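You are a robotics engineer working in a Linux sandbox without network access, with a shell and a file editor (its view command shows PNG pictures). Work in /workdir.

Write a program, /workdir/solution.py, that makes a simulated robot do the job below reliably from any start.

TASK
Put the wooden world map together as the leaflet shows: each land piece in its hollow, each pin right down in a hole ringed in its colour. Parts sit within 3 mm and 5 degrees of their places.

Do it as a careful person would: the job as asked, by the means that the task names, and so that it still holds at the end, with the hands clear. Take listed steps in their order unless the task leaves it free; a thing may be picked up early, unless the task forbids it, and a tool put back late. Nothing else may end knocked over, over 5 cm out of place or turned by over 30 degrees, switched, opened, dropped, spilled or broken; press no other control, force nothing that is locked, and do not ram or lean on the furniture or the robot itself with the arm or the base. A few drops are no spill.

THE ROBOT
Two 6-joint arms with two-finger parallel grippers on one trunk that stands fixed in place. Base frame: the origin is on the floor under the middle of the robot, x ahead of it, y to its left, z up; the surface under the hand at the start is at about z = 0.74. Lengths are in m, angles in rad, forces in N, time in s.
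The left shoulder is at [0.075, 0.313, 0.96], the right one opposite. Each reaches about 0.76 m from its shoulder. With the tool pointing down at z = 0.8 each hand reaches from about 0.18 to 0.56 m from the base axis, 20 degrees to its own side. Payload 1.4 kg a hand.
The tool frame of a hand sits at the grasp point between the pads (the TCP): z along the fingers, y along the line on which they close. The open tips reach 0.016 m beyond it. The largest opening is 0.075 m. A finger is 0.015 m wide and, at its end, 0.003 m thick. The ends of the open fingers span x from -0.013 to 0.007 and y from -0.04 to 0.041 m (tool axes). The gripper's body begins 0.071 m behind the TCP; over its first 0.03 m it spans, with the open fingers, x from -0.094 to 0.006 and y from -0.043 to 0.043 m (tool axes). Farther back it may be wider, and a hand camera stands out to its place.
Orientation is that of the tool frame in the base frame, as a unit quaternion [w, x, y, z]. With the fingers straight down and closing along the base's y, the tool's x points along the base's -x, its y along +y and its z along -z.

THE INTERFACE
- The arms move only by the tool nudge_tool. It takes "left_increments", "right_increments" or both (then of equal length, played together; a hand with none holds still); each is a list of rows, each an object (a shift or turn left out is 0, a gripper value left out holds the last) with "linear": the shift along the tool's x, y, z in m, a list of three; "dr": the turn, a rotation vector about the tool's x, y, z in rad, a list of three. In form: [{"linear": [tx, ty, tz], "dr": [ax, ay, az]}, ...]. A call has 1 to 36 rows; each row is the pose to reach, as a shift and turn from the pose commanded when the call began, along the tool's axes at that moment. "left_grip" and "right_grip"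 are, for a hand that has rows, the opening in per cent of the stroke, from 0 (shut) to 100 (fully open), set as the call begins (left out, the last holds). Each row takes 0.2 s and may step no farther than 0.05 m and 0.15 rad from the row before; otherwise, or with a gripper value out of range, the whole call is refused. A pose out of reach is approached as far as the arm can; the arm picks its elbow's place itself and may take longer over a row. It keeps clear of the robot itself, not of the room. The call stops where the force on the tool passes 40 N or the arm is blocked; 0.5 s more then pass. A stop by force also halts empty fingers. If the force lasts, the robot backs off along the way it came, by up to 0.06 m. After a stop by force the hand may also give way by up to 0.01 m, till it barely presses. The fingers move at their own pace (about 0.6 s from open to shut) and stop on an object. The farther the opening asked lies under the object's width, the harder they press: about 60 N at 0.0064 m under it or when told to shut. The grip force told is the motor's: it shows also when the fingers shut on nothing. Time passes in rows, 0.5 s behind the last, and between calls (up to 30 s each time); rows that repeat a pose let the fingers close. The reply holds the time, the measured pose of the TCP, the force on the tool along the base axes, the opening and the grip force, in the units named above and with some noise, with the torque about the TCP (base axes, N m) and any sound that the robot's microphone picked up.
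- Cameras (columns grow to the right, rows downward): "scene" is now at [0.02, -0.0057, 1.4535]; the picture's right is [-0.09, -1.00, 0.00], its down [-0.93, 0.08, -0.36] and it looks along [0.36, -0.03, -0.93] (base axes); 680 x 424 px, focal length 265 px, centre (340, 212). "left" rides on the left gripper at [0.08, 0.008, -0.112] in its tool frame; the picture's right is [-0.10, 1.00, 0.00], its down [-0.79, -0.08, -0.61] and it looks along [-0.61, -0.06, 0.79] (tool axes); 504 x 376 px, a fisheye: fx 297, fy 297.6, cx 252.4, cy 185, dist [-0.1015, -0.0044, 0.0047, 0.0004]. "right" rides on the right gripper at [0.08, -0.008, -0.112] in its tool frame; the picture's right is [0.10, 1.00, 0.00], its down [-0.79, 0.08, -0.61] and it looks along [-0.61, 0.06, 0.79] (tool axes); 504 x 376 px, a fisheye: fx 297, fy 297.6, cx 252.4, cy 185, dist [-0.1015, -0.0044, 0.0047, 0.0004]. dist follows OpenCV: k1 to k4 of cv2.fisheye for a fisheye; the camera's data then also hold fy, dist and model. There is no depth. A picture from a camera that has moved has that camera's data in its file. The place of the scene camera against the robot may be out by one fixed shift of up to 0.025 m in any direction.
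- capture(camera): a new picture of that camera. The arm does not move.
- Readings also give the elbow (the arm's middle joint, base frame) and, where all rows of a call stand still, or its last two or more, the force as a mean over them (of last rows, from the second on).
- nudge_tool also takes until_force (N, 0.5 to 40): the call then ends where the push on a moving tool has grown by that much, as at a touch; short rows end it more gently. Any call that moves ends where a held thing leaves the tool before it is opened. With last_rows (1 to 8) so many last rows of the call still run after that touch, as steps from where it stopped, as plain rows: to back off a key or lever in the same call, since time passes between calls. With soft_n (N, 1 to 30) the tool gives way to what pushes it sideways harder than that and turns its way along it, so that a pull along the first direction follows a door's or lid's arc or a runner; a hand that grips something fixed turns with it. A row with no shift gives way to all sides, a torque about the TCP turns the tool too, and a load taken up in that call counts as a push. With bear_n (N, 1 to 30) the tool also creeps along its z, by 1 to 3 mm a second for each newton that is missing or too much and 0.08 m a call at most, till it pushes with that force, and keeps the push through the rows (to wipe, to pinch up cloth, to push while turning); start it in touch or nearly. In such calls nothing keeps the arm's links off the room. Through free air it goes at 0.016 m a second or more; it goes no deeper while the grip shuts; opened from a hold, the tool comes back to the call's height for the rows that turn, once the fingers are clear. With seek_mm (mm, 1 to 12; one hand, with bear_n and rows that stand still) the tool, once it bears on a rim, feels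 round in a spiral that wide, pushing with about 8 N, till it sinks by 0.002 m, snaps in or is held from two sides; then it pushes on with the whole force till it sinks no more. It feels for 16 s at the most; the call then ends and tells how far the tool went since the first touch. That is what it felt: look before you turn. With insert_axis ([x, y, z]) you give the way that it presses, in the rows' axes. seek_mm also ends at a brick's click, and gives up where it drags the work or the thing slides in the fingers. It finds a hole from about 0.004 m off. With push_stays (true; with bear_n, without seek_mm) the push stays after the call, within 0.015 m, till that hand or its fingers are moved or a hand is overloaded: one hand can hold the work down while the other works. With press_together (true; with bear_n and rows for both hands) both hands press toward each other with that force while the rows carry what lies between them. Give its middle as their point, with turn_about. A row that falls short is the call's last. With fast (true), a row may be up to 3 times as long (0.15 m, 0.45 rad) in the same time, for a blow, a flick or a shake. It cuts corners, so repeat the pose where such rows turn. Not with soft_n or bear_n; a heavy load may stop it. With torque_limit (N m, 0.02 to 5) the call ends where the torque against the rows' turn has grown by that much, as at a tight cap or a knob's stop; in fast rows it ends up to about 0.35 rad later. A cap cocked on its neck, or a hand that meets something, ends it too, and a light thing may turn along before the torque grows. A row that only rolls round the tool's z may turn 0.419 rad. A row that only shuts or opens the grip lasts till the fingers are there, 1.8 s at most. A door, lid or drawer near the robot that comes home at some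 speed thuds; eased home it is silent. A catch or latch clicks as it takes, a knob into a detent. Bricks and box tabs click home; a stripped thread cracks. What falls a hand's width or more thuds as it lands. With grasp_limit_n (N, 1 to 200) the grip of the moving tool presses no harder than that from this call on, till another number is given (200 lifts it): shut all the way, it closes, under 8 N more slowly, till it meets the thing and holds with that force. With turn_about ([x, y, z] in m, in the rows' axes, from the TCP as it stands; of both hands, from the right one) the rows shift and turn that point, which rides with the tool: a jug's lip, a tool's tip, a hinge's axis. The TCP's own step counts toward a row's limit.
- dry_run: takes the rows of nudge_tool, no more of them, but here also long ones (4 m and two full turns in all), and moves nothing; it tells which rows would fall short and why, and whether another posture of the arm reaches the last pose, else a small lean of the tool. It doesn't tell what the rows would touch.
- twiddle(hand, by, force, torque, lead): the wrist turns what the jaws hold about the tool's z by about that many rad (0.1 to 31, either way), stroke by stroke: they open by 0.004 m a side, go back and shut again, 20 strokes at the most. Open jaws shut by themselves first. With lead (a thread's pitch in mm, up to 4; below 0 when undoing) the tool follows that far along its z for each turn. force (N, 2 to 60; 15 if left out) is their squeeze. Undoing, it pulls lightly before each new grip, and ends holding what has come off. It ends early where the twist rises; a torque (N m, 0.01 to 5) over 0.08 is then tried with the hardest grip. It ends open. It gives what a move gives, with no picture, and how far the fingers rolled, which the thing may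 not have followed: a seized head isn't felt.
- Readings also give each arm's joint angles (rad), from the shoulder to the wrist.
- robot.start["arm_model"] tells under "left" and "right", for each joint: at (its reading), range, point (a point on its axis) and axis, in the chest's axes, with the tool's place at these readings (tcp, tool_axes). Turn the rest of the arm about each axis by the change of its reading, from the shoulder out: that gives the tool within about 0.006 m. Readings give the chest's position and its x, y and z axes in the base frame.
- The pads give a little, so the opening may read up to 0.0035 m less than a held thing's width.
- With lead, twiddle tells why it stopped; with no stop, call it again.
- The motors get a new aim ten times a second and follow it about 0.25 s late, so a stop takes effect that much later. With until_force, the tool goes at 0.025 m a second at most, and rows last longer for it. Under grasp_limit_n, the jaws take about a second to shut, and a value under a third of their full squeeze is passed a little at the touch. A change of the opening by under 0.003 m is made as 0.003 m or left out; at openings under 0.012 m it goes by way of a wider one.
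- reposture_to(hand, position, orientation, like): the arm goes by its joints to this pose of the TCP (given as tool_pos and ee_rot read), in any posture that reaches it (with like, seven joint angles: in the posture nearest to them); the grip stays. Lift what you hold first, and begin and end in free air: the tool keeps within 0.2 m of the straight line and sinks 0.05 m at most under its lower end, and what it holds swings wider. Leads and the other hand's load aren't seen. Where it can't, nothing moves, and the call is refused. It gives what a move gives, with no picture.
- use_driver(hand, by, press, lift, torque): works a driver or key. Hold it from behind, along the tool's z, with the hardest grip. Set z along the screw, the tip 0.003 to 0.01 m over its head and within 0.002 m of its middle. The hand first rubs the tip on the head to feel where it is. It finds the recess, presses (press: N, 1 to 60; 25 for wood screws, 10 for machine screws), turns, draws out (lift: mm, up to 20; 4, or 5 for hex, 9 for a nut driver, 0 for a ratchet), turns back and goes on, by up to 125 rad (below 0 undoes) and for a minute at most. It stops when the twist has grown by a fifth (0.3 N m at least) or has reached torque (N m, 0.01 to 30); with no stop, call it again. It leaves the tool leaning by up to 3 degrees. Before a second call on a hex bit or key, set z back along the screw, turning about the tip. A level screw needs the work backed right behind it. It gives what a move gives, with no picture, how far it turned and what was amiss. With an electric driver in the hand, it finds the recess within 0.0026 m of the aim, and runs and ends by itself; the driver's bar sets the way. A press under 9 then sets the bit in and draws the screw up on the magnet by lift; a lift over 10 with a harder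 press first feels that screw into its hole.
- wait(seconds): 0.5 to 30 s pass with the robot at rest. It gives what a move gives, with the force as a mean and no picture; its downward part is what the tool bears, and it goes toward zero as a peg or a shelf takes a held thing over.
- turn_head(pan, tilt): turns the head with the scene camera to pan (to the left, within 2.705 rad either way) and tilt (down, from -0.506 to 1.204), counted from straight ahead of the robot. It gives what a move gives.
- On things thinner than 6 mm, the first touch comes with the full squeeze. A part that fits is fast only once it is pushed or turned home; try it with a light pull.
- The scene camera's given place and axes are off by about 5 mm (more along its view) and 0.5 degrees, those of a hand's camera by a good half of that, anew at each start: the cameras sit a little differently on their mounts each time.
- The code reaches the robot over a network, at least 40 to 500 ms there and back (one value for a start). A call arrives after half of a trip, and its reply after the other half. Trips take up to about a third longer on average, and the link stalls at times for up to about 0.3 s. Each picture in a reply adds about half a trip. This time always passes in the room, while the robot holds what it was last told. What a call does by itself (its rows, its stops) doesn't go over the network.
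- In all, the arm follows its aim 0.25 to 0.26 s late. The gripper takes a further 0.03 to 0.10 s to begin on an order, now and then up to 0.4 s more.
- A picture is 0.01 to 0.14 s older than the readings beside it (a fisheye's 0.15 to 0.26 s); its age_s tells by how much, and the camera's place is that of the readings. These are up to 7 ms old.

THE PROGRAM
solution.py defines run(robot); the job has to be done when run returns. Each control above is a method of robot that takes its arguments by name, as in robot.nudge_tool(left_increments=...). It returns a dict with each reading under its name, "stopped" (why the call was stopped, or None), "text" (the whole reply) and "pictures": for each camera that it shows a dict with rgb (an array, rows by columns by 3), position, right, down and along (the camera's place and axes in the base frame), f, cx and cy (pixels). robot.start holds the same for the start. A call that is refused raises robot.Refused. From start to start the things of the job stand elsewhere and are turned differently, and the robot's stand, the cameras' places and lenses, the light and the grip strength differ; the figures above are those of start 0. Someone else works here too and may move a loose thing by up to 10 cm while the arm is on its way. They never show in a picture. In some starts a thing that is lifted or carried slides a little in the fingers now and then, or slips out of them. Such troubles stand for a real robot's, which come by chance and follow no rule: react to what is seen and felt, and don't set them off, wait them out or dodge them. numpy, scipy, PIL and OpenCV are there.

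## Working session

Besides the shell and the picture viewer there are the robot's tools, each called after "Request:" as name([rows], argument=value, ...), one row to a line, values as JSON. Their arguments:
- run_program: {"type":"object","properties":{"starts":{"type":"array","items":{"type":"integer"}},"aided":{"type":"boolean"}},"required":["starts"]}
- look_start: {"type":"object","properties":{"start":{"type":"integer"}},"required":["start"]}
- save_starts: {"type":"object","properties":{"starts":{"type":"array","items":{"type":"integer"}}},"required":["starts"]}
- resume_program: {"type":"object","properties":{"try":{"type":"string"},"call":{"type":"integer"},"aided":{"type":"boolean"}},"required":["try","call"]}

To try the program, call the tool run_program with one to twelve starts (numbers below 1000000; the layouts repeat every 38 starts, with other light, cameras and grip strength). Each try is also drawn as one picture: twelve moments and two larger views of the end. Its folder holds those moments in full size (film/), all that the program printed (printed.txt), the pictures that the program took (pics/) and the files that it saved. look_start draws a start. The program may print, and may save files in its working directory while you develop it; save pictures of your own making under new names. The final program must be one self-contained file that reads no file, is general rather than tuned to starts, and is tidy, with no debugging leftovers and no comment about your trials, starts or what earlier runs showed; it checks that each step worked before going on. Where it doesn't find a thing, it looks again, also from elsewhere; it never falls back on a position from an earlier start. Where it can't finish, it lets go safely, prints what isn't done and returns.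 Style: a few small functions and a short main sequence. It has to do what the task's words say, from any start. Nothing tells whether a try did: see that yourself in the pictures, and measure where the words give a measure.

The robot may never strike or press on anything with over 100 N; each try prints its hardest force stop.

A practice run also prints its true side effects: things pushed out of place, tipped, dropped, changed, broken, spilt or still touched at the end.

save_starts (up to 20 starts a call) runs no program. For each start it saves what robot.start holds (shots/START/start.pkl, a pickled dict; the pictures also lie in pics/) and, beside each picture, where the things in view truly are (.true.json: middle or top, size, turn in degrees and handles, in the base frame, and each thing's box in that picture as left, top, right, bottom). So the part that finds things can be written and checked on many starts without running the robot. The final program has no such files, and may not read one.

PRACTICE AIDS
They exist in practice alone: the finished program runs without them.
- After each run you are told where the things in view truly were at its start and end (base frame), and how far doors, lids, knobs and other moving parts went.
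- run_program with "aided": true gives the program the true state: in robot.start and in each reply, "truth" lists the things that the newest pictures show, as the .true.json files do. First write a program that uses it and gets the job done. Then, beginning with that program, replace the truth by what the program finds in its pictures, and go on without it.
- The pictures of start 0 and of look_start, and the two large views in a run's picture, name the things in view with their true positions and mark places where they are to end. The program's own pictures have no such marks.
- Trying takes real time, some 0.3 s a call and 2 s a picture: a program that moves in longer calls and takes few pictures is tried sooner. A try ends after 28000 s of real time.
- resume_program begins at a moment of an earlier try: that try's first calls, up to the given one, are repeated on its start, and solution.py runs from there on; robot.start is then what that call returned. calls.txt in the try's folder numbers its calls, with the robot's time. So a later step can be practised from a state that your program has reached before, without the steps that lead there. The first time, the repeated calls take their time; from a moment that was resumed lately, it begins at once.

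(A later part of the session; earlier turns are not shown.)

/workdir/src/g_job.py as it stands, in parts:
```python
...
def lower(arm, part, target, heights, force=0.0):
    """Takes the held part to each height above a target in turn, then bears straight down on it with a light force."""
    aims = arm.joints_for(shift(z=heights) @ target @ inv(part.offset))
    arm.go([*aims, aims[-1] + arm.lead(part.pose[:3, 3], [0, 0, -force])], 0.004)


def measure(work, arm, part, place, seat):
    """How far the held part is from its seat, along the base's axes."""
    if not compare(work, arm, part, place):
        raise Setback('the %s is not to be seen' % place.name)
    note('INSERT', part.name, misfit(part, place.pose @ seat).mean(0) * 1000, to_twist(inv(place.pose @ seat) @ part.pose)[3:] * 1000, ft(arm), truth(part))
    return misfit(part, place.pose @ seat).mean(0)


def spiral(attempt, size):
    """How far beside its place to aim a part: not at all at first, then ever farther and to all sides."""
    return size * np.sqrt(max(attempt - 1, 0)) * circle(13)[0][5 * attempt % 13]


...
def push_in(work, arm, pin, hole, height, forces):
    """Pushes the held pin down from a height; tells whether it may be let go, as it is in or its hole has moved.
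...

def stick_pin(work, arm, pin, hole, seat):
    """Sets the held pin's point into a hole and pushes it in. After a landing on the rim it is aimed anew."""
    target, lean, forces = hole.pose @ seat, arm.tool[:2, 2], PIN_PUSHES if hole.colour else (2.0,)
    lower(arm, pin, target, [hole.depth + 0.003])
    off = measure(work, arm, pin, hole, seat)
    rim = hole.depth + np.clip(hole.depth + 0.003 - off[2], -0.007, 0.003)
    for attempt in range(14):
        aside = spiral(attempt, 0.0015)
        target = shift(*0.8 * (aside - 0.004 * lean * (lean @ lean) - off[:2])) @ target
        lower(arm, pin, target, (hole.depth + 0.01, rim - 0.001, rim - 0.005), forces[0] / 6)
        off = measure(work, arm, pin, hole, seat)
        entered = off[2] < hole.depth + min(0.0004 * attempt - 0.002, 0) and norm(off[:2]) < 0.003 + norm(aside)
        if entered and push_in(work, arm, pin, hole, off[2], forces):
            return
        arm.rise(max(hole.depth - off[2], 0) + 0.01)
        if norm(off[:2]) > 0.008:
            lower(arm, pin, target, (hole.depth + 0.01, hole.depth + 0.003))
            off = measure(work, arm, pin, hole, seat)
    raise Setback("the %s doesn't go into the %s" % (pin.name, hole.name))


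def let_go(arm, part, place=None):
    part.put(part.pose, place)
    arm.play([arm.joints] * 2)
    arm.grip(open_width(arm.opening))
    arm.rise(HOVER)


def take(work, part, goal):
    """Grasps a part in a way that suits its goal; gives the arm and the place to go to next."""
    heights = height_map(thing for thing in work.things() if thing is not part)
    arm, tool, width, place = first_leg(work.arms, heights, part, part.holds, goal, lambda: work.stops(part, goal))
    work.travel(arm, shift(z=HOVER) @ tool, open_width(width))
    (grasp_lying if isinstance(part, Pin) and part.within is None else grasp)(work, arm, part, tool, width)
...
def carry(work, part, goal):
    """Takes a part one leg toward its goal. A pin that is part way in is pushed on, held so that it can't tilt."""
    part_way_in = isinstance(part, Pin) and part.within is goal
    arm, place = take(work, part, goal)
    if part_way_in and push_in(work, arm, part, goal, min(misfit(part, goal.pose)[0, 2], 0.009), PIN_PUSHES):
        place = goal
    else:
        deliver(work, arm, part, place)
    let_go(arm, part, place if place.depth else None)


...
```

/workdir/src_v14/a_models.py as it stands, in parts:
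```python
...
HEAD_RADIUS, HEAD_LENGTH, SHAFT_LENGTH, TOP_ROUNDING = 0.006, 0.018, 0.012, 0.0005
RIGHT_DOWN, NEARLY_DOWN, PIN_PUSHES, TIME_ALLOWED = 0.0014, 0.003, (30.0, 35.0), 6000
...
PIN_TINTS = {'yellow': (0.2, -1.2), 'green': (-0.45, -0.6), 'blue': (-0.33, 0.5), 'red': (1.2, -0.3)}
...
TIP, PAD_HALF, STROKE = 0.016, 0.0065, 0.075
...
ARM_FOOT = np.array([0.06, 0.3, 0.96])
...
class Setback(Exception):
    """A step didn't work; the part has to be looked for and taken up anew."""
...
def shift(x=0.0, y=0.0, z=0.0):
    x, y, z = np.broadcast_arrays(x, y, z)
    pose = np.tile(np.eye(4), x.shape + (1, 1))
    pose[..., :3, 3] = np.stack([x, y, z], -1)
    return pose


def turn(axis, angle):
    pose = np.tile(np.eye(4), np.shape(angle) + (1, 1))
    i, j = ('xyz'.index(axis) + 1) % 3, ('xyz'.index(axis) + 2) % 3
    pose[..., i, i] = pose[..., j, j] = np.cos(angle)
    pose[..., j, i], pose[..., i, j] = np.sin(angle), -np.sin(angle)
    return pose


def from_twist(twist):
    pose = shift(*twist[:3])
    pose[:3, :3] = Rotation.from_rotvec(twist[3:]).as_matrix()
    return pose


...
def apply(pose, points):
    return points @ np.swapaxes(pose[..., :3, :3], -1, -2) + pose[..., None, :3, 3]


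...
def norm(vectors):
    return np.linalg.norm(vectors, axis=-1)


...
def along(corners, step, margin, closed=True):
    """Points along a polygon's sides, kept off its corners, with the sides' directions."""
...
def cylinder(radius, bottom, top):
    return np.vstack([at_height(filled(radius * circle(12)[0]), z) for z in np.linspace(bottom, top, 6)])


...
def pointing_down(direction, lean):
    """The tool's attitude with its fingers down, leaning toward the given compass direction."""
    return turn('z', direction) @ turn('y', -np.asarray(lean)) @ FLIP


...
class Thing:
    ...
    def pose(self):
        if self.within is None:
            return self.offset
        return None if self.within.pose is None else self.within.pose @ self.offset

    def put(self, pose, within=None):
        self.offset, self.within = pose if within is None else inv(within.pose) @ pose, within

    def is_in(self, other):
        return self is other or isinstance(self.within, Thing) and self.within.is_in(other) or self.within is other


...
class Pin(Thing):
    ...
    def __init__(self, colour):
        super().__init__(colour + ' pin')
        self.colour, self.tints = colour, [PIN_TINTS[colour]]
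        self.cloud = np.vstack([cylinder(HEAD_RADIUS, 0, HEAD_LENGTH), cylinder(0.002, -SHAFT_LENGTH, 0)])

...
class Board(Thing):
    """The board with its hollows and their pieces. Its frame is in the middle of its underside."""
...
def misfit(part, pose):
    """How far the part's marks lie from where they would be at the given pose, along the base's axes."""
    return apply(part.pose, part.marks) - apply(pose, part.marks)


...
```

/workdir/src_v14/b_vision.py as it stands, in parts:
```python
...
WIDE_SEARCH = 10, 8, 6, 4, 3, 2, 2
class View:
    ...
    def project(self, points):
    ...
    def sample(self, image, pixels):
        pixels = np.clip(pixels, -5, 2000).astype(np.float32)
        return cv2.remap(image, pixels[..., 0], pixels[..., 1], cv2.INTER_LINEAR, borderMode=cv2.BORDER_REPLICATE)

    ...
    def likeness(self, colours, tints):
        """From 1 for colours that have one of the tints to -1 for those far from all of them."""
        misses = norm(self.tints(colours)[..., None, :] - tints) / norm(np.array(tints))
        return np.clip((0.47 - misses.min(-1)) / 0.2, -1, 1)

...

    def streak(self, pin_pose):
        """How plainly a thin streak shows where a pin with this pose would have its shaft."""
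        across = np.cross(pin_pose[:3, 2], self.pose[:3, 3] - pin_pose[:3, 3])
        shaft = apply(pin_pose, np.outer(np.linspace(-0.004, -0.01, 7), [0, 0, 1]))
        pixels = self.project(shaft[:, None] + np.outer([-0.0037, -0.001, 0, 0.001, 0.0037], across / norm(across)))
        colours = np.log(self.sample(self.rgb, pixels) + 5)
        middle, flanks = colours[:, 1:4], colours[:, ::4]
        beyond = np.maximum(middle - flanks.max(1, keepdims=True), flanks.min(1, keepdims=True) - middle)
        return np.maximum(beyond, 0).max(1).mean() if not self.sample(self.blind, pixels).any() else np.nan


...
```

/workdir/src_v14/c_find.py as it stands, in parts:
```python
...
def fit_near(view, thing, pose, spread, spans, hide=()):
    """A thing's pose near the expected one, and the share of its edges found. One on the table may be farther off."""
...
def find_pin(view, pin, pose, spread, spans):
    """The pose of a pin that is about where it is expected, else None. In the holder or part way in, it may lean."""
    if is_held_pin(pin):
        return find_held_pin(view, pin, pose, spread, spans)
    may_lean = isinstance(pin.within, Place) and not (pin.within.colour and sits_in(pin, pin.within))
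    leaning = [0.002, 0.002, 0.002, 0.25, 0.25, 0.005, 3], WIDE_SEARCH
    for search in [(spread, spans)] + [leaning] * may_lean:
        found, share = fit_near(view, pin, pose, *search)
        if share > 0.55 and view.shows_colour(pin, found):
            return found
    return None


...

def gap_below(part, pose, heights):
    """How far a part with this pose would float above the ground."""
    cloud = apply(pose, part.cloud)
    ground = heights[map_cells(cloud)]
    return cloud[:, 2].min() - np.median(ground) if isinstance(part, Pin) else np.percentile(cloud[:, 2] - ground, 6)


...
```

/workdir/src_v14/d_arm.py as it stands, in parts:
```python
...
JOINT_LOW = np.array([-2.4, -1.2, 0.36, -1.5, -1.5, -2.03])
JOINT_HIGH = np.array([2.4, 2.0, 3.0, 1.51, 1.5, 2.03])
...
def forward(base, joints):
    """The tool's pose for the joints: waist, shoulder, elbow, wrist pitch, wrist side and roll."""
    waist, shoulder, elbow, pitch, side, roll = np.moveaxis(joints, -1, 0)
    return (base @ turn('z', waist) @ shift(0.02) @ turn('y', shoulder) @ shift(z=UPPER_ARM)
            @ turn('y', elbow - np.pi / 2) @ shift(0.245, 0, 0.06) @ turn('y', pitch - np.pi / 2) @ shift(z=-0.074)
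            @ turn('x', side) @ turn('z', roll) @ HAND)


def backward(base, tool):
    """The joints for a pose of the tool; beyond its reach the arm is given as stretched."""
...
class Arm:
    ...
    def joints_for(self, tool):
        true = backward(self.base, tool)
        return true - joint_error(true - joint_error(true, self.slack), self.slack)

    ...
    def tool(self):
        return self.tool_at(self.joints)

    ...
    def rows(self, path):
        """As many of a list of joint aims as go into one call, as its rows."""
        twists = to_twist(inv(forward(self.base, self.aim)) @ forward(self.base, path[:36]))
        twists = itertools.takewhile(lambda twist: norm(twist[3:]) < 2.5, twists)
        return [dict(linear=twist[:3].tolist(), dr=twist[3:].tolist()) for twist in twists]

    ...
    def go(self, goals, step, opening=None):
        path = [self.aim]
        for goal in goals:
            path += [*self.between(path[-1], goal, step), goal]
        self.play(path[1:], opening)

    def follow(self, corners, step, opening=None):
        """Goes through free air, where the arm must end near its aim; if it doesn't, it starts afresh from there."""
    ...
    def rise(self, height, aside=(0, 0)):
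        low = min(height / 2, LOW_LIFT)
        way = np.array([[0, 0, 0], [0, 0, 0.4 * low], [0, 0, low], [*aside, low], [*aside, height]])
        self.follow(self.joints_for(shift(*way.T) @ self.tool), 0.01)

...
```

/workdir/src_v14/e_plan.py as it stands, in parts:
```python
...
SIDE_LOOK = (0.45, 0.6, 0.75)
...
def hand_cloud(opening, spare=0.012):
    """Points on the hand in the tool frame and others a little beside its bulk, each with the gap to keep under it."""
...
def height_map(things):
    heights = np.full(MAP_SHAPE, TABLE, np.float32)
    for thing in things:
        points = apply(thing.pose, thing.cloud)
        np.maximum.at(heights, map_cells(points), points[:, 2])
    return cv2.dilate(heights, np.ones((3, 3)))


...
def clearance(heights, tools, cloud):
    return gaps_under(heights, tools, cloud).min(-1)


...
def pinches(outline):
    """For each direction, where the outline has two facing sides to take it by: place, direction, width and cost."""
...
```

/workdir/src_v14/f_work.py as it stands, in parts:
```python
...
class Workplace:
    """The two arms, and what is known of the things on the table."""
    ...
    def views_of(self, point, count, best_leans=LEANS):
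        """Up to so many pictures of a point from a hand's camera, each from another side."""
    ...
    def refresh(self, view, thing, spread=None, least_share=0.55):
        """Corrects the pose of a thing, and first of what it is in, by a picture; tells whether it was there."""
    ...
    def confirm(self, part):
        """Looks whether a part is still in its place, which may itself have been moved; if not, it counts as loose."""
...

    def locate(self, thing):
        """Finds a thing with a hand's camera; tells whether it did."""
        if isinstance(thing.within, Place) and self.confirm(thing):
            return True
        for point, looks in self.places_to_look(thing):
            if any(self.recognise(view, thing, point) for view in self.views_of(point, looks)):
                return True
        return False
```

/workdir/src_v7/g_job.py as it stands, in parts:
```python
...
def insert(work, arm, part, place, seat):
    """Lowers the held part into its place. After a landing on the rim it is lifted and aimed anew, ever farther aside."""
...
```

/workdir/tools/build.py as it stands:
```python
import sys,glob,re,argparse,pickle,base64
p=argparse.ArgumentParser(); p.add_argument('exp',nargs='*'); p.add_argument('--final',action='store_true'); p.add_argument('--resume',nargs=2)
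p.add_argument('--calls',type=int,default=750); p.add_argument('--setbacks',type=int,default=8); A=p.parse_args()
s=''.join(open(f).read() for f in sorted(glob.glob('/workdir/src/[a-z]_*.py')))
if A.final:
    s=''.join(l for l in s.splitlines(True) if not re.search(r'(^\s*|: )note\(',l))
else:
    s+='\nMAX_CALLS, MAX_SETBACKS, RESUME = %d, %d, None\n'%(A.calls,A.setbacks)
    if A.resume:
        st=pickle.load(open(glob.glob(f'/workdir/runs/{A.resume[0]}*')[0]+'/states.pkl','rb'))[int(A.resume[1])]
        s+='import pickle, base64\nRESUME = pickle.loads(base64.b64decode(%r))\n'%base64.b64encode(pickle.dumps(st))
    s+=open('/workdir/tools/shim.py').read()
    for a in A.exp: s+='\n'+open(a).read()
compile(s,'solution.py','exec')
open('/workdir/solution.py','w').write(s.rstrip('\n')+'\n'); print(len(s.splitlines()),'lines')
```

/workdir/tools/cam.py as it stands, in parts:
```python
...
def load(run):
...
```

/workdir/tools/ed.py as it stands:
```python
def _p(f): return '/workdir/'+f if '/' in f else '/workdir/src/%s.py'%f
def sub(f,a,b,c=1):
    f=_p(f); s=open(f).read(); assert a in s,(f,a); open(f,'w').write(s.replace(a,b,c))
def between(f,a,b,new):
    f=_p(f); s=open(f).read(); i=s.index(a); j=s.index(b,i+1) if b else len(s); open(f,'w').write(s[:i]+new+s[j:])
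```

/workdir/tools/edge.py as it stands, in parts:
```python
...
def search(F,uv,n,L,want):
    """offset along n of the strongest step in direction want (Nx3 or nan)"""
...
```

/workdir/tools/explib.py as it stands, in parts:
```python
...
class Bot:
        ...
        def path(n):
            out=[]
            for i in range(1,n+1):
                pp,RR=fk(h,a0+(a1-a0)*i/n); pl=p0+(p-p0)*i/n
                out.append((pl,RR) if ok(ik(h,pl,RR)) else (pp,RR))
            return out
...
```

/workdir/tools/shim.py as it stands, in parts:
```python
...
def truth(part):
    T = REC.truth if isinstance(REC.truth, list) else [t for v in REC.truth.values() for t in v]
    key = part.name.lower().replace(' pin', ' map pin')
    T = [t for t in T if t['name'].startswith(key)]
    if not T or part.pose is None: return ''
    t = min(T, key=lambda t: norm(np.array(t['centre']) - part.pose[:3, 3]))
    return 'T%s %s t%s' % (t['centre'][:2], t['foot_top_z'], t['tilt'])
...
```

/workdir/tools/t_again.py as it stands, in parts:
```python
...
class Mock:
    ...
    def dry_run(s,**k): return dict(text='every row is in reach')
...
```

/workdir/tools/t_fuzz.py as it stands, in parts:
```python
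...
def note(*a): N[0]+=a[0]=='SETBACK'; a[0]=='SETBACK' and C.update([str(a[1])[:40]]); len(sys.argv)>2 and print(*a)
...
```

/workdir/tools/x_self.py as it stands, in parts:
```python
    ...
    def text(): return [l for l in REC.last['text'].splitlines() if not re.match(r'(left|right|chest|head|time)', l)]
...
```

```bash
cd /workdir && cut -c1-170 runs/057_start744/printed.txt | grep -v "^ *$" | head -24; python - <<'E'
import pickle
s,log=pickle.load(open('/workdir/runs/057_start744/log.pkl','rb'))
for i,(n,k,r) in enumerate(log):
    if n!='capture':
        t=r['text'] if isinstance(r,dict) else r
        print(i+1,n,r['left_joint angles'] if isinstance(r,dict) else '',[l[:330] for l in t.splitlines() if 'reach' in l or 'itself' in l][:2])
E
```

```text
   [0 p0 t225] BRING South America hollow cpu 1
   [2 p1 t228]   candidate South America level 0.740 score 0.55 share 1.00 gap -0.6 [233.09 446.6  739.48]
   [2 p1 t228] plan South America left to hollow [0.27 0.04] cost 1.68 hold 18 lean 0.00 leeway 0.0
   [3 p1 t231] SHORT out of reach, approached as far as the arm can: row 15
   [3 p1 t231] RESYNC 89.3 True
REFUSED reposture_to it found no way there; nothing moved
   [5 p1 t232] SHORT out of reach, approached as far as the arm can: row 1
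   [6 p2 t232]   refresh South America 0.91 [ 0.26 -1.05 -0.69  2.2  -3.26 -2.24] 
   [7 p2 t233] SHORT out of reach, approached as far as the arm can: row 1
   [8 p2 t234] SHORT out of reach, approached as far as the arm can: row 1
   [9 p2 t234] SHORT out of reach, approached as far as the arm can: row 1
   [10 p2 t236] at [  6.6   -5.49 -35.98  -5.65   2.92 251.2 ] [0.8 0.4 0.3]
   [10 p2 t236] SETBACK the fingers of the left hand don't get down
   [12 p2 t240] RESYNC 111.5 True
BUDGET USED UP
real 27 s, cpu 1 s, setbacks 1 undone ['South America', 'North America', 'Australia', 'Europe', 'Africa', 'Asia', 'the green pin of South America', 'the red pin of North 
1 nudge_tool [-0.599, 0.382, 0.0, 1.997, 0.791, 1.55, 0.007] []
3 nudge_tool [-0.939, 0.072, 0.0, 2.445, 0.653, 1.546, 1.187] ["left hand out of reach, approached as far as the arm can: row 15 (row 15: the arm would meet the robot's body; short by 0.005 m and 0.122 rad)"]
4 reposture_to  []
5 nudge_tool [-0.939, 0.072, 0.0, 2.445, 0.653, 1.546, 1.187] ["left hand out of reach, approached as far as the arm can: row 1 (row 1: the arm would meet the robot's body; short by 0.005 m and 0.122 rad)"]
7 nudge_tool [-0.939, 0.072, 0.0, 2.445, 0.653, 1.546, 1.187] ["left hand out of reach, approached as far as the arm can: row 1 (row 1: the arm would meet the robot's body; short by 0.009 m and 0.035 rad)"]
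8 nudge_tool [-0.939, 0.072, 0.0, 2.445, 0.653, 1.546, 1.187] ["left hand out of reach, approached as far as the arm can: row 1 (row 1: the arm would meet the robot's body; short by 0.026 m and 0.14 rad)"]
9 nudge_tool [-0.939, 0.072, 0.0, 2.445, 0.653, 1.546, 1.187] ["left hand out of reach, approached as far as the arm can: row 1 (row 1: the arm would meet the robot's body; short by 0.01 m and 0.035 rad)"]
10 nudge_tool [-0.939, 0.072, 0.0, 2.445, 0.653, 1.546, 1.187] []
11 nudge_tool [-0.939, 0.072, 0.0, 2.445, 0.653, 1.546, 1.187] []
12 nudge_tool [-0.859, -0.023, 0.0, 2.246, 0.929, 1.543, 0.979] []
13 reposture_to [-0.859, -0.023, 0.0, 2.248, 0.929, 1.543, 0.977] []
14 nudge_tool [-0.941, 0.023, 0.0, 2.412, 0.742, 1.55, 1.187] []
```

```bash
cd /workdir && grep -n "ARM_FOOT\b.*=\|BASE_PLATE.*=\|PLATE_TOP.*=" src/a_models.py; grep -n "def pointing_down" -A4 src/a_models.py; cat > tools/x_body.py <<'E'
def _run(robot):
    work = Workplace(robot); out = []
    for arm, waists in zip(work.arms, ((-1.0, -0.5, 0, 0.5, 0.95, 1.35), (-0.95, 0.5))):
        for waist in waists:
            arm.follow([np.array([waist, 0.3, 1.7, 1.14, 0, 0])], 0.04, STROKE)
            for z, lean, roll in itertools.product((0.76, 0.82), (0, 0.3, -0.3), np.arange(-2, 2.1, 0.5)):
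                radii = np.arange(0.32, 0.095, -0.01)
                tools = shift(*arm.base[:2, 3], z) @ turn('z', waist) @ shift(radii) @ pointing_down(-roll * 0.97, lean)
                joints = backward(arm.base, tools)
                ok = ((joints > JOINT_LOW) & (joints < JOINT_HIGH)).all(1)
                joints = joints[ok]
                if len(joints) < 3: continue
                try: text = robot.dry_run(**{arm.name + '_increments': arm.rows(joints)})['text']
                except robot.Refused: continue
                out.append((arm.name, waist, z, lean, roll, radii[ok], joints, text[:500]))
        arm.follow([np.array([1.7 * arm.side, -0.15, 1.9, 1.3, 0, 0])], 0.04)
    _pickle.dump(out, open('body.pkl', 'wb'))
E
python tools/build.py tools/x_body.py --calls 900
```

```text
65:BASE_PLATE = np.array([[-0.1, -0.44], [0.165, -0.44], [0.165, 0.44], [-0.1, 0.44]])
66:PLATE_UNDERSIDE, PLATE_TOP = 0.785, 0.86
67:ARM_FOOT = np.array([0.06, 0.3, 0.96])
183:def pointing_down(direction, lean):
184-    """The tool's attitude with its fingers down, leaning toward the given compass direction."""
185-    return turn('z', direction) @ turn('y', -np.asarray(lean)) @ FLIP
186-
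187-
1889 lines
```

Request:
run_program(starts=[756], aided=true)

```text
start 756: the program ran to its end; ended at 65 s after 446 calls; force stops 0; side effects: none; picture: runs/058_start756/film.png
truly, at the start (base frame, m): map board middle [0.44, -0.128, 0.749], turned -91.0 degrees; north america piece middle [0.356, 0.211, 0.756], turned -88.0 degrees; south america piece middle [0.484, 0.325, 0.747], turned -3.0 degrees; greenland piece middle [0.49, 0.222, 0.747], turned 103.0 degrees; africa piece middle [0.422, -0.429, 0.756], turned -84.0 degrees; europe piece middle [0.39, -0.592, 0.747], turned 177.0 degrees; asia piece middle [0.274, -0.516, 0.756], turned -93.0 degrees; australia piece middle [0.486, -0.547, 0.747], turned -167.0 degrees; blue map pin middle [0.593, 0.246, 0.761], turned -96.0 degrees; green map pin middle [0.589, 0.21, 0.761], turned -96.0 degrees; red map pin middle [0.585, 0.174, 0.761], turned -96.0 degrees; blue map pin middle [0.629, 0.242, 0.761], turned -96.0 degrees; green map pin middle [0.625, 0.206, 0.761], turned -96.0 degrees; red map pin middle [0.621, 0.17, 0.761], turned -96.0 degrees; yellow map pin middle [0.691, 0.173, 0.746], turned -89.0 degrees
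truly, at the end (base frame, m): map board middle [0.44, -0.128, 0.749], turned -91.0 degrees; north america piece middle [0.356, 0.211, 0.756], turned -88.0 degrees; south america piece middle [0.484, 0.325, 0.747], turned -3.0 degrees; greenland piece middle [0.49, 0.222, 0.747], turned 103.0 degrees; africa piece middle [0.422, -0.429, 0.756], turned -84.0 degrees; europe piece middle [0.39, -0.592, 0.747], turned 177.0 degrees; asia piece middle [0.274, -0.516, 0.756], turned -93.0 degrees; australia piece middle [0.486, -0.547, 0.747], turned -167.0 degrees; blue map pin middle [0.593, 0.246, 0.761], turned -96.0 degrees; green map pin middle [0.589, 0.21, 0.761], turned -96.0 degrees; red map pin middle [0.585, 0.174, 0.761], turned -96.0 degrees; blue map pin middle [0.629, 0.242, 0.761], turned -96.0 degrees; green map pin middle [0.625, 0.206, 0.761], turned -96.0 degrees; red map pin middle [0.621, 0.17, 0.761], turned -96.0 degrees; yellow map pin middle [0.691, 0.173, 0.746], turned -89.0 degrees
                                                                                                                                                                                                                                                                                                                                                                                                                                                                                                                                                                                                                                                                                                                                                                                                                                                                                                                                                                                                                                                                                                                                                                                                                                                                                                                                                                                                                              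                                                                                                                                                                                                                                                                                                                                                                                                                                                                                                                                                                                                                                                                                                                                                                                                                                                                                                                                                                                                                                                                                                                           
real 180 s, cpu 2 s, setbacks 0 undone []
```

```bash
cd /workdir && python - <<'E'
import pickle,re,numpy as np,collections
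D=pickle.load(open('runs/058_start756/body.pkl','rb'))
print(D[4][-1][:300]); 
why=collections.Counter()
T={}
for n,w,z,l,roll,radii,j,t in D:
    m=re.search(r'row (\d+): ([^;)]*)',t)
    if m: why[m[2]]+=1
    m2=re.search(r'rows? (\d+)',t)
    T.setdefault((n,w,z,l),[]).append('%3d'%round(radii[int(m2[1])-1]*100) if m2 else '<%2d'%round(radii[-1]*100))
print(why)
for k,v in T.items():
    if k[0]=='left' or k[3]==0: print('%-5s %5.2f %.2f %4.1f'%k,' '.join(v))
E
```

```text
left hand would fall short: row 1, 2, 3, 4, 5, 6, 7, 8, 9, 10, 11, 12, 13, 14, 15, 16, 17, 18, 19, 20, 21, 22, 23 (row 1: the arm would meet the other arm; short by 0.17 m and 0.052 rad; no clear posture reaches the last pose from here)
Counter({"the arm would meet the robot's body": 389, 'the arm would meet the other arm': 42})
left  -1.00 0.76  0.0  26  32  32  32  32  32  32  32  32
left  -1.00 0.76  0.3  32  32  32  32  32  32  32  32  32
left  -1.00 0.76 -0.3  24  32  32  32  32  32  32  32  32
left  -1.00 0.82  0.0  25  22  32  32  32  32  32  32  32
left  -1.00 0.82  0.3  26  23  19  23  32  32  32  32  32
left  -1.00 0.82 -0.3  24  32  32  32  32  32  32  32  32
left  -0.50 0.76  0.0  18  17  15  15  15  17  18  22  24
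left  -0.50 0.76  0.3  18  22  25  26  24  19  18  21  22
left  -0.50 0.76 -0.3  18  16  13  11  14  16  18  22  25
left  -0.50 0.82  0.0  17  17  15  15  16  17  17  19  20
left  -0.50 0.82  0.3  18  17  16  16  17  17  18  18  18
left  -0.50 0.82 -0.3  17  16  14  12  14  16  17  22  25
left   0.00 0.76  0.0  19  16  15  13  14  13  15  16  19
left   0.00 0.76  0.3  18  16  19  22  23  22  17  16  18
left   0.00 0.76 -0.3  19  16  14  12 <10  12  14  16  19
left   0.00 0.82  0.0  17  15  14  15  16  13  14  15  17
left   0.00 0.82  0.3  16  15  15  14  17  14  15  15  16
left   0.00 0.82 -0.3  19  15  14  12  12  12  14  15  19
left   0.50 0.76  0.0  24  20  18  17  15  15  15  17  18
left   0.50 0.76  0.3  22  20  18  21  25  26  18  18  18
left   0.50 0.76 -0.3  24  20  18  16  14  11  13  16  18
left   0.50 0.82  0.0  20  19  17  17  16  12  15  17  17
left   0.50 0.82  0.3  18  18  18  17  17  14  16  17  18
left   0.50 0.82 -0.3  24  20  17  16  14  12  14  16  17
left   0.95 0.76  0.0  23  22  19  16  17  17  18  22  23
left   0.95 0.76  0.3  23  22  21  24  29  23  21  22  23
left   0.95 0.76 -0.3  23  20  18  15  14  15  17  21  23
left   0.95 0.82  0.0  22  21  19  16  16  15  18  22  22
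left   0.95 0.82  0.3  21  22  20  17  17  17  20  21  22
left   0.95 0.82 -0.3  22  20  19  16  14  16  19  21  22
left   1.35 0.76  0.0  21  19  18  16  19  18  19  20  24
left   1.35 0.76  0.3  20  20  20  27  26  23  20  20  22
left   1.35 0.76 -0.3  21  19  16  14  14  16  19  20  24
left   1.35 0.82  0.0  19  19  17  15  16  17  18  19  21
left   1.35 0.82  0.3  19  19  18  16  18  18  19  19  19
left   1.35 0.82 -0.3  21  18  17  15  15  17  18  20  24
right -0.95 0.76  0.0  23  22  19  17  17  17  19  22  23
right -0.95 0.82  0.0  22  22  18  15  16  16  19  21  21
right  0.50 0.76  0.0  24  22  18  17  15  15  15  17  18
right  0.50 0.82  0.0  20  19  18  17  16  15  15  17  17
```

```bash
cd /workdir && cat > tools/t_body.py <<'E'
import sys,re; sys.path.insert(0,'/workdir/tools')
from lib import *
D=pickle.load(open('runs/058_start756/body.pkl','rb'))
H=height_map([])-0.05; T={}; P=[]
for n,w,z,l,roll,radii,j,t in D:
    if n!='left' or w<-0.9: continue
    m=re.search(r'rows? (\d+)',t); k=int(m[1])-1 if m else len(j)-1
    base=shift(*ARM_FOOT); tools=forward(base,j)
    bad=clearance(H,tools,hand_cloud(0.075))<0
    mine=np.argmax(bad) if bad.any() else len(j)
    T.setdefault((w,z,l),[]).append('%3d'%(mine-k))
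    if mine>k: P.append((w,z,l,roll,tools[k],tools[k-1]))
for k,v in T.items(): print('%5.2f %.2f %4.1f'%k,' '.join(v))
E
python tools/t_body.py
```

```text
-0.50 0.76  0.0  -2  -3  -8  -8  -7  -3  -2  -1  -1
-0.50 0.76  0.3  -2   0  -1  -1  -2  -3  -2  -1   0
-0.50 0.76 -0.3  -1  -2  -6  -8  -5  -2  -1  -2  -2
-0.50 0.82  0.0  -3  -1  -1  -2  -1  -2  -3  -4  -5
-0.50 0.82  0.3  -2  -5 -10 -10  -8  -5  -2  -3  -4
-0.50 0.82 -0.3  -2  -1  -1  -2  -1  -2  -2  -2  -2
 0.00 0.76  0.0  -1  -1  -2  -7  -6  -7  -2  -1  -1
 0.00 0.76  0.3  -1  -1   0  -1   0  -1  -2  -1  -1
 0.00 0.76 -0.3  -2  -1  -1  -5  -6  -5  -1  -1  -2
 0.00 0.82  0.0  -3  -2  -2  -2  -1  -4  -2  -2  -3
 0.00 0.82  0.3  -3  -2  -4  -8  -6  -8  -4  -2  -3
 0.00 0.82 -0.3  -2  -2  -1  -2  -2  -2  -1  -2  -2
 0.50 0.76  0.0  -1  -1  -2  -3  -7  -8  -8  -1  -2
 0.50 0.76  0.3   0  -2  -2  -1  -1  -1  -5  -2  -2
 0.50 0.76 -0.3  -2   0  -1  -2  -5  -8  -6  -2  -1
 0.50 0.82  0.0  -5  -2  -3  -2  -1  -5  -1  -1  -3
 0.50 0.82  0.3  -4  -3  -2  -5  -8 -12  -7  -3  -2
 0.50 0.82 -0.3  -2  -1  -2  -2  -1  -2  -1  -1  -2
 0.95 0.76  0.0   0  -2  -1  -8 -10  -8  -1  -2   1
 0.95 0.76  0.3   0  -1  -3   0  -1  -3  -3  -1   0
 0.95 0.76 -0.3   0  -3  -2  -8  -9  -8  -2  -2   0
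 0.95 0.82  0.0  -1  -3  -1  -2  -1  -3  -1  -2   0
 0.95 0.82  0.3  -2  -1  -3  -7 -12  -9  -3  -2  -1
 0.95 0.82 -0.3  -1  -3  -1  -1  -1   0  -1  -2  -1
 1.35 0.76  0.0  -1  -2  -5  -8  -5  -5  -2  -1  -1
 1.35 0.76  0.3  -2  -2  -3  -1  -2  -3  -2  -2  -2
 1.35 0.76 -0.3  -2  -1  -4  -7  -7  -4  -1  -1  -2
 1.35 0.82  0.0  -3  -2  -2  -2  -1  -2  -3  -2  -4
 1.35 0.82  0.3  -3  -3  -4 -11  -9  -7  -3  -3  -4
 1.35 0.82 -0.3  -2  -2  -1  -1  -1  -1  -2  -1  -2
```

```bash
cd /workdir && ls tools | tr '\n' ' '; sed -n 140,232p src/e_plan.py | grep -v "^$"; cat > tools/t_pinch2.py <<'E'
import sys,re; sys.path.insert(0,'/workdir/tools')
from lib import *
b=Board()
for p in b.pieces:
    if p.name!=sys.argv[1]: continue
    border=along(p.outline,0.001,0)[0]
    for i,(place,d,w,c) in enumerate(pinches(p.outline)):
        if d>np.pi: break
        x,y=((border-place)@turn('z',d)[:2,:2]).T
        hi=[y[abs(x-s)<0.001].max()*1000 for s in (-0.0075,-0.004,0,0.004,0.0075)]; lo=[y[abs(x-s)<0.001].min()*1000 for s in (-0.0075,-0.004,0,0.004,0.0075)]
        print(i,i*9,round(np.degrees(d)),'w %.1f c %.2f'%(w*1000,c),np.round(hi,1),np.round(lo,1))
E
python tools/t_pinch2.py Greenland
```

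```text
ba_board.py ba_finger.py ba_joint.py ba_piece.py board.pkl build.py cam.py crop.py ed.py edge.py exp1.py exp2.py exp3.py exp4.py exp5.py explib.py full.py init_model.py kin.py kinfit.py last.py lib.py mont.py pr.sh rectv.py rep.py replay.py sb.sh shim.py t_637.py t_637b.py t_655.py t_693.py t_again.py t_askew.py t_att.py t_bias.py t_bite.py t_body.py t_cal.py t_check.py t_check2.py t_check3.py t_check4.py t_chk.py t_class.py t_det.py t_entry.py t_felt.py t_first.py t_fuzz.py t_hand.py t_holder.py t_holds.py t_inhand.py t_ins.py t_inset.py t_land.py t_leaf.py t_leaf2.py t_let.py t_let2.py t_let3.py t_lie.py t_log.py t_mock.py t_mount.py t_na.py t_noway.py t_noway2.py t_over.py t_pin0.py t_pin1.py t_plan.py t_press.py t_pressplan.py t_push.py t_res.py t_seat.py t_side.py t_stat.py t_survey.py t_tilt.py t_track.py t_true.py t_under.py t_wayout.py t_x.py t_xy.py t_z.py view.py x_body.py x_neg.py x_push.py x_runup.py x_self.py x_sync.py x_tilt.py zoom.py     return np.minimum(width + 0.013, STROKE)
def grasp_costs(arm, heights, part, pose, holds, leeway=0.0):
    """For each hold, the cheapest tool pose at a place that is in reach and clear, shut or open, and its cost."""
    tools = alike_poses(part, pose) @ holds[0][:, None]
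    costs = np.maximum(*(posture_cost(arm, shift(z=z) @ tools, 0.04 - 14 * leeway) for z in (0, HOVER)))
    openings = np.ceil(open_width(holds[1]) / 0.002) * 0.002
    for opening in np.unique(openings):
        hands = hand_cloud(opening, 0), hand_cloud(opening - open_width(0), 0), hand_cloud(opening)
        for hand, penalty in zip(hands, (np.inf, np.inf, 0.6)):
            chosen = np.isfinite(costs) & (openings == opening)[:, None]
            costs[chosen] += np.where(clearance(heights, tools[chosen], hand) > -leeway, 0, penalty)
    best = np.arange(len(costs)), costs.argmin(1)
    return tools[best], costs[best]
def first_leg(arms, heights, part, holds, goal, stops=list, leeway=0.0):
    """Plans the part's way to its goal, if need be by way of stops where it is put down and taken anew.
    Gives the arm, the tool's pose for the grasp, the width held and the place to go to. The hold chosen counts as a
    little worse from then on, so that a second try differs from the first.
    """
    widths, own = (np.tile(column, len(arms)) for column in holds[1:])
    def costs_at(pose):
        return map(np.concatenate, zip(*(grasp_costs(arm, heights, part, pose, holds, leeway) for arm in arms)))
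    (tools, start), (last_tools, end) = costs_at(part.pose), costs_at(goal.pose)
    places, costs, onward = [goal], (end + 15 * np.maximum(slant(last_tools) - 0.65, 0))[None], np.zeros(1)
    if (start + own + costs).min() > 1.8 and np.isfinite(start).any():
        places += stops()
        costs = np.array([costs[0], *(list(costs_at(place.pose))[1] for place in places[1:])])
        onward = np.append(0, np.full(len(costs) - 1, np.inf))
        for _ in range(4):
            onward[1:] = 1.2 + (costs[1:] + own + (costs + onward[:, None]).min(0)).min(1)
    total = start + own + costs + onward[:, None]
    if np.isfinite(total).any():
        stop, k = np.unravel_index(total.argmin(), total.shape)
        holds[2][k % len(holds[2])] += 0.5
        note('plan', part.name, arms[k * len(arms) // len(own)].name, 'to', places[stop].name, places[stop].pose[:2, 3], 'cost %.2f' % total.min(), 'hold', k % len(holds[0]), 'lean %.2f' % slant(tools[k]), 'leeway', leeway)
        return arms[k * len(arms) // len(own)], tools[k], widths[k], places[stop]
    if leeway:
        raise Setback('no way to take the %s to its place' % part.name)
    return first_leg(arms, heights, part, holds, goal, stops, 0.002)
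def way_out(arm, heights, height, cloud):
    """How far a load has to be drawn aside before it can rise by that height: out from under the base plate."""
    for reach in np.arange(0, 0.12, 0.01):
        asides = reach * circle(16)[0]
        ways = shift(*np.moveaxis(np.linspace(0, 1.2, 13)[:, None, None] * asides, -1, 0), LOW_LIFT) @ arm.tool
        ways = np.concatenate([ways, shift(z=height - LOW_LIFT) @ ways[8:]])
        gaps = np.where(np.isfinite(posture_cost(arm, ways, 0)), clearance(heights, ways, cloud), -1).min(0)
        if gaps.max() > 0:
            return asides[gaps.argmax()]
    return np.zeros(2)
def free_path(arm, heights, goal, cloud, margin):
    """Joint poses that lead to the goal, raised and drawn in only as far as obstacles ask for it."""
    ends = np.array([arm.tool_at(arm.aim), goal])
    avoidable = gaps_under(heights, ends, cloud).min(0) > -0.02
    cloud = [column[avoidable] for column in cloud]
    inward = arm.base[:2, 3] - ends[:, :2, 3]
    inward /= norm(inward)[:, None]
    wanted = min(margin, *clearance(heights, ends, cloud)) - 0.002
    best = -np.inf, None
    for rise, draw in sorted(itertools.product((0, 0.015, 0.03, 0.06, 0.1, 0.16), (0, 0.05, 0.1, 0.16, -0.06)),
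                             key=lambda way: way[0] + 1.5 * abs(way[1])):
        lift = np.maximum(ends[:, 2, 3].min() + rise - ends[:, 2, 3], 0)
        corners = np.clip(arm.joints_for(shift(*(draw * inward).T, lift) @ ends), JOINT_LOW, JOINT_HIGH)
        corners = [arm.aim, *corners, arm.joints_for(goal)]
        path = np.vstack([arm.between(a, b, 0.008) for a, b in zip(corners, corners[1:])])
        gap = clearance(heights, arm.tool_at(path), cloud).min()
        if gap > best[0]:
            best = gap, corners[1:]
        if gap > wanted:
            break
    return best[1] if best[0] > min(wanted, 0) else None
def viewpoints(arm, heights, targets, distances, swings, leans, margin):
    """Tool poses from which the hand's camera sees a target just ahead of the fingers, the easiest first."""
    poses = []
    for target, distance, swing, lean in itertools.product(targets, distances, swings, leans):
        attitude = pointing_down(np.arctan2(*(target[1::-1] - arm.base[1::-1, 3])) + swing, lean)
        poses.append(shift(*target) @ attitude @ shift(*(distance * np.array([0.37, 0, -0.93]) - arm.mount[:3, 3])))
    poses = np.array(poses)
    costs = posture_cost(arm, poses)
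    costs[clearance(heights, poses, hand_cloud(STROKE)) < margin] = np.inf
    return poses[np.argsort(costs)[:np.isfinite(costs).sum()]]
0 0 0 w 32.8 c 0.31 [16.4 16.4 16.4 16.4 16.4] [-11.5 -13.9 -16.4 -12.8  -9.4]
1 9 6 w 33.9 c 0.42 [16.9 16.5 16.1 15.7 15.3] [-10.6 -14.1 -16.9 -13.7 -11.2]
2 18 12 w 35.3 c 0.64 [17.6 16.8 15.9 15.1 14.5] [ -9.9 -14.5 -17.6 -14.9 -12.6]
3 27 18 w 36.3 c 0.73 [18.1 17.7 16.5 15.2 14. ] [ -8.9 -13.9 -18.1 -16.3 -14.4]
4 36 24 w 37.2 c 0.74 [18.6 18.2 17.5 15.4 14.2] [ -7.  -13.2 -18.6 -17.1 -15.6]
5 45 30 w 38.3 c 0.86 [19.1 18.3 17.5 15.3 13.3] [ -8.8 -17.2 -18.6 -17.5 -16.8]
6 54 36 w 40.1 c 0.86 [20.  18.9 17.7 16.2 14.1] [ 12.2 -16.1 -19.9 -19.  -18.7]
7 63 42 w 41.8 c 1.05 [20.9 19.7 17.7 16.1 14.6] [ 14.7 -20.5 -20.3 -20.  -20.9]Traceback (most recent call last):
  File "/workdir/tools/t_pinch2.py", line 10, in <module>
    hi=[y[abs(x-s)<0.001].max()*1000 for s in (-0.0075,-0.004,0,0.004,0.0075)]; lo=[y[abs(x-s)<0.001].min()*1000 for s in (-0.0075,-0.004,0,0.004,0.0075)]
        ~~~~~~~~~~~~~~~~~~~~~^^
    return umr_maximum(a, axis, None, out, keepdims, initial, where)
ValueError: zero-size array to reduction operation maximum which has no identity
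```

```bash
cd /workdir && grep -n "def sits_in" -A6 src/a_models.py; grep -n "def cylinder" -A6 src/a_models.py; grep -n "def from_twist" -A8 src/a_models.py; grep -n "^def turn" -A9 src/a_models.py;  grep -n "^def shift" -A7 src/a_models.py; grep -n "^def misfit" -A4 src/a_models.py; grep -n "shows_colour" src/*.py | cut -c1-60
```

```text
341:def sits_in(part, place):
342-    return part.within is place and part.offset[2, 3] < RIGHT_DOWN
343-
344-
345-def settled(part):
346-    """The pose of a part in its place without the noise of measuring: level, and right down unless it stands proud."""
347-    x, y = (0, 0) if isinstance(part, Pin) else part.offset[:2, 3]
169:def cylinder(radius, bottom, top):
170-    return np.vstack([at_height(filled(radius * circle(12)[0]), z) for z in np.linspace(bottom, top, 6)])
171-
172-
173-def edge(points, directions, change, keep=slice(None)):
174-    """Rows of an edge model: a point, the edge's direction (anticlockwise as seen) and the change of colour."""
175-    directions = directions if directions.shape[1] == 3 else at_height(directions, 0)
92:def from_twist(twist):
93-    pose = shift(*twist[:3])
94-    pose[:3, :3] = Rotation.from_rotvec(twist[3:]).as_matrix()
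95-    return pose
96-
97-
98-def to_twist(pose):
99-    return np.concatenate([pose[..., :3, 3], Rotation.from_matrix(pose[..., :3, :3]).as_rotvec()], -1)
100-
84:def turn(axis, angle):
85-    pose = np.tile(np.eye(4), np.shape(angle) + (1, 1))
86-    i, j = ('xyz'.index(axis) + 1) % 3, ('xyz'.index(axis) + 2) % 3
87-    pose[..., i, i] = pose[..., j, j] = np.cos(angle)
88-    pose[..., j, i], pose[..., i, j] = np.sin(angle), -np.sin(angle)
89-    return pose
90-
91-
92-def from_twist(twist):
93-    pose = shift(*twist[:3])
77:def shift(x=0.0, y=0.0, z=0.0):
78-    x, y, z = np.broadcast_arrays(x, y, z)
79-    pose = np.tile(np.eye(4), x.shape + (1, 1))
80-    pose[..., :3, 3] = np.stack([x, y, z], -1)
81-    return pose
82-
83-
84-def turn(axis, angle):
331:def misfit(part, pose):
332-    """How far the part's marks lie from where they would be at the given pose, along the base's axes."""
333-    return apply(part.pose, part.marks) - apply(pose, part.marks)
334-
335-
src/b_vision.py:134:    def shows_colour(self, pin, pose):
src/c_find.py:93:        if share > 0.55 and view.shows_colo
src/c_find.py:105:        if share > 0.72 and z > -0.002 and
src/f_work.py:254:            if known is not None and slab 
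src/f_work.py:258:                if missing and self.part_i
```

```bash
cd /workdir && python - <<'E'
import sys; sys.path.insert(0,'tools')
from ed import *
between('b_vision',"    def shows_colour(self, pin, pose):","    def streak(",'''    def colour_shares(self, pin, poses, margin=0.002):
        """For each pose of a pin, how much of its head, but for a margin, has the pin's colour in the picture."""
        pixels = self.project(apply(poses, cylinder(HEAD_RADIUS - margin, 0.003, HEAD_LENGTH - margin)))
        seen = self.sample(self.blind, pixels) == 0
        return (seen & (self.likeness(self.sample(self.rgb, pixels), pin.tints) > 0)).sum(1) / (seen.sum(1) + 1e-9)

    def shows_colour(self, pin, pose):
        return self.colour_shares(pin, pose[None])[0] > 0.75

''')
sub('a_models',"self.colour, self.tints = colour, [PIN_TINTS[colour]]","self.colour, self.tints, self.last_hole = colour, [PIN_TINTS[colour]], None")
sub('c_find',"""    leaning = [0.002, 0.002, 0.002, 0.25, 0.25, 0.005, 3], WIDE_SEARCH
    for search in [(spread, spans)] + [leaning] * may_lean:
        found, share = fit_near(view, pin, pose, *search)
""","""    leaning = pin.pose, [0.002, 0.002, 0.002, 0.25, 0.25, 0.005, 3], WIDE_SEARCH
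    for search in [(pose, spread, spans)] + [leaning] * may_lean:
        found, share = fit_near(view, pin, *search)
""")
sub('c_find',"def gap_below(",'''def find_stuck_pin(pin, sightings):
    """How a pin stands with its point in a hole, from pictures each with the hole's pose; None if it doesn't."""
    height, side, tilt = np.mgrid[0.002:0.011:0.002, 0:2 * np.pi:0.26, 0:0.5:0.06].reshape(3, -1)
    offsets = shift(z=height - SHAFT_LENGTH) @ turn('z', side) @ turn('y', tilt) @ shift(z=SHAFT_LENGTH)
    shares = np.min([view.colour_shares(pin, pose @ offsets, 0.0005) for view, pose in sightings], 0)
    best = np.argmax(shares + 15 * height)
    note('STUCK share %.2f height %.1f tilt %.2f' % (shares[best], height[best] * 1000, tilt[best]), (sightings[-1][1] @ offsets[best])[:3, 2], truth(pin))
    return offsets[best] if shares[best] > 0.75 else None


def gap_below(''')
sub('f_work',"    def locate(self, thing):",'''    def is_stuck(self, pin):
        """Looks from three sides whether a pin stands high or askew in the hole of the map that it was last set in."""
        hole = pin.last_hole
        views = self.views_of(hole.pose[:3, 3], 3, SIDE_LOOK) if hole and hole.is_in(self.board) else ()
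        sightings = [(view, hole.pose) for view in views if self.refresh(view, hole)]
        offset = find_stuck_pin(pin, sightings) if len(sightings) > 1 else None
        if offset is not None:
            pin.put(hole.pose @ offset, hole)
        return offset is not None

    def locate(self, thing):''')
sub('f_work',"""        if isinstance(thing.within, Place) and self.confirm(thing):
            return True
""","""        if isinstance(thing.within, Place) and self.confirm(thing) or thing in self.pins and self.is_stuck(thing):
            return True
""")
between('g_job',"def stick_pin(","def let_go(",'''def stick_pin(work, arm, pin, hole, seat):
    """Sets the held pin's point into a hole and pushes it in. After a landing on the rim it is aimed anew."""
    target, lean, forces = hole.pose @ seat, arm.tool[:2, 2], PIN_PUSHES if hole.colour else (2.0,)
    pin.last_hole, near = hole, hole.depth + 0.005
    lower(arm, pin, target, [near])
    off = measure(work, arm, pin, hole, seat)
    if off[2] < hole.depth - 0.0015 and norm(off[:2]) < 0.003 and push_in(work, arm, pin, hole, off[2], forces):
        return
    rim = hole.depth + np.clip(near - off[2], -0.007, 0.003)
    for attempt in range(14):
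        aside = spiral(attempt, 0.0015)
        target = shift(*0.8 * (aside - 0.004 * lean * (lean @ lean) - off[:2])) @ target
        lower(arm, pin, target, (near + 0.007, rim - 0.001, rim - 0.005), forces[0] / 6)
        off = measure(work, arm, pin, hole, seat)
        entered = off[2] < hole.depth + min(0.0004 * attempt - 0.002, 0) and norm(off[:2]) < 0.003 + norm(aside)
        if entered and push_in(work, arm, pin, hole, off[2], forces):
            return
        arm.rise(max(hole.depth - off[2], 0) + 0.01)
        if norm(off[:2]) > 0.008:
            lower(arm, pin, target, (near + 0.007, near))
            off = measure(work, arm, pin, hole, seat)
    raise Setback("the %s doesn't go into the %s" % (pin.name, hole.name))


def push_on(work, arm, pin, hole):
    """Sets a held pin that is part way in upright, turning it about its point, and pushes it in."""
    point = apply(pin.pose, pin.marks)[0]
    upright = from_twist([*point, *np.cross(pin.pose[:3, 2], [0, 0, 1])]) @ shift(*-point) @ arm.tool
    arm.go([arm.aim + arm.joints_for(upright) - arm.joints], 0.003)
    return push_in(work, arm, pin, hole, min(misfit(pin, hole.pose)[0, 2], 0.009), PIN_PUSHES)


''')
sub('g_job',"if part_way_in and push_in(work, arm, part, goal, min(misfit(part, goal.pose)[0, 2], 0.009), PIN_PUSHES):","if part_way_in and push_on(work, arm, part, goal):")
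E
cat > tools/x_stuck.py <<'E'
_restore = restore
def restore(w, state):
    _restore(w, state)
    pin = [p for p in w.pins if p.colour == 'blue' and p.within is None][0]
    pin.last_hole = [h for h in w.holes if h.within.name == 'Australia'][0]
E
python tools/build.py tools/x_stuck.py --resume 054_start731 363 --calls 90 --setbacks 4
```

```text
1913 lines
```

Request:
resume_program(try="054_start731", call=363, aided=true)

```text
start 731: the program ran to its end; ended at 1172 s after 90 calls; force stops 0; side effects: gr pin yellow2 is still touched; picture: runs/059_start731/film.png
truly, at the start (base frame, m): map board middle [0.362, -0.128, 0.749], turned -93.0 degrees; north america piece middle [0.244, 0.256, 0.756], turned -93.0 degrees; south america piece middle [0.333, 0.38, 0.747], turned -101.0 degrees; greenland piece middle [0.405, 0.214, 0.747], turned 130.0 degrees; africa piece middle [0.364, -0.435, 0.756], turned -76.0 degrees; europe piece middle [0.546, -0.539, 0.747], turned -155.0 degrees; asia piece middle [0.229, -0.484, 0.756], turned -92.0 degrees; australia piece middle [0.533, -0.451, 0.747], turned -116.0 degrees; blue map pin middle [0.518, 0.252, 0.761], turned -82.0 degrees; green map pin middle [0.523, 0.216, 0.761], turned -82.0 degrees; red map pin middle [0.528, 0.181, 0.761], turned -82.0 degrees; yellow map pin middle [0.509, 0.148, 0.746], turned 6.0 degrees; blue map pin middle [0.554, 0.257, 0.761], turned -82.0 degrees; green map pin middle [0.559, 0.221, 0.761], turned -82.0 degrees; red map pin middle [0.564, 0.186, 0.761], turned -82.0 degrees; yellow map pin middle [0.569, 0.15, 0.761], turned -82.0 degrees
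truly, at the end (base frame, m): map board middle [0.362, -0.128, 0.749], turned -93.0 degrees; north america piece middle [0.409, 0.009, 0.77], turned -93.0 degrees; south america piece middle [0.316, -0.05, 0.761], turned -93.0 degrees; greenland piece middle [0.448, -0.072, 0.761], turned -93.0 degrees; africa piece middle [0.343, -0.139, 0.77], turned -93.0 degrees; europe piece middle [0.419, -0.153, 0.761], turned -93.0 degrees; asia piece middle [0.398, -0.249, 0.77], turned -93.0 degrees; australia piece middle [0.299, -0.276, 0.761], turned -92.0 degrees; blue map pin middle [0.3, -0.277, 0.771], turned -141.0 degrees; green map pin middle [0.383, -0.252, 0.771], turned -134.0 degrees; yellow map pin middle [0.379, -0.212, 0.771], turned -113.0 degrees; map leaflet middle [0.637, -0.143, 0.873], turned -98.0 degrees; pin holder middle [0.54, 0.202, 0.749], turned -81.0 degrees
                                                                                                                                                                                                                                                                                                                                                                                                                                                                                                                                                                                                                                                                                                                                                                                                                                                                                                                                                                                                                                                                                                                                                                                                                                                                                                                                                                                                                                                                                                                                                           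                                                                                                                                                                                                                                                                                                                                                                                                                                                                                                                                                                                                                                                                                                                                                                                                              
real 704 s, cpu 6 s, setbacks 0 undone ['the green pin of South America', 'the red pin of North America', 'the blue pin of North America', 'the red pin of Europe', 'the yellow pin of Africa', 'the yellow pin of Asia']
```

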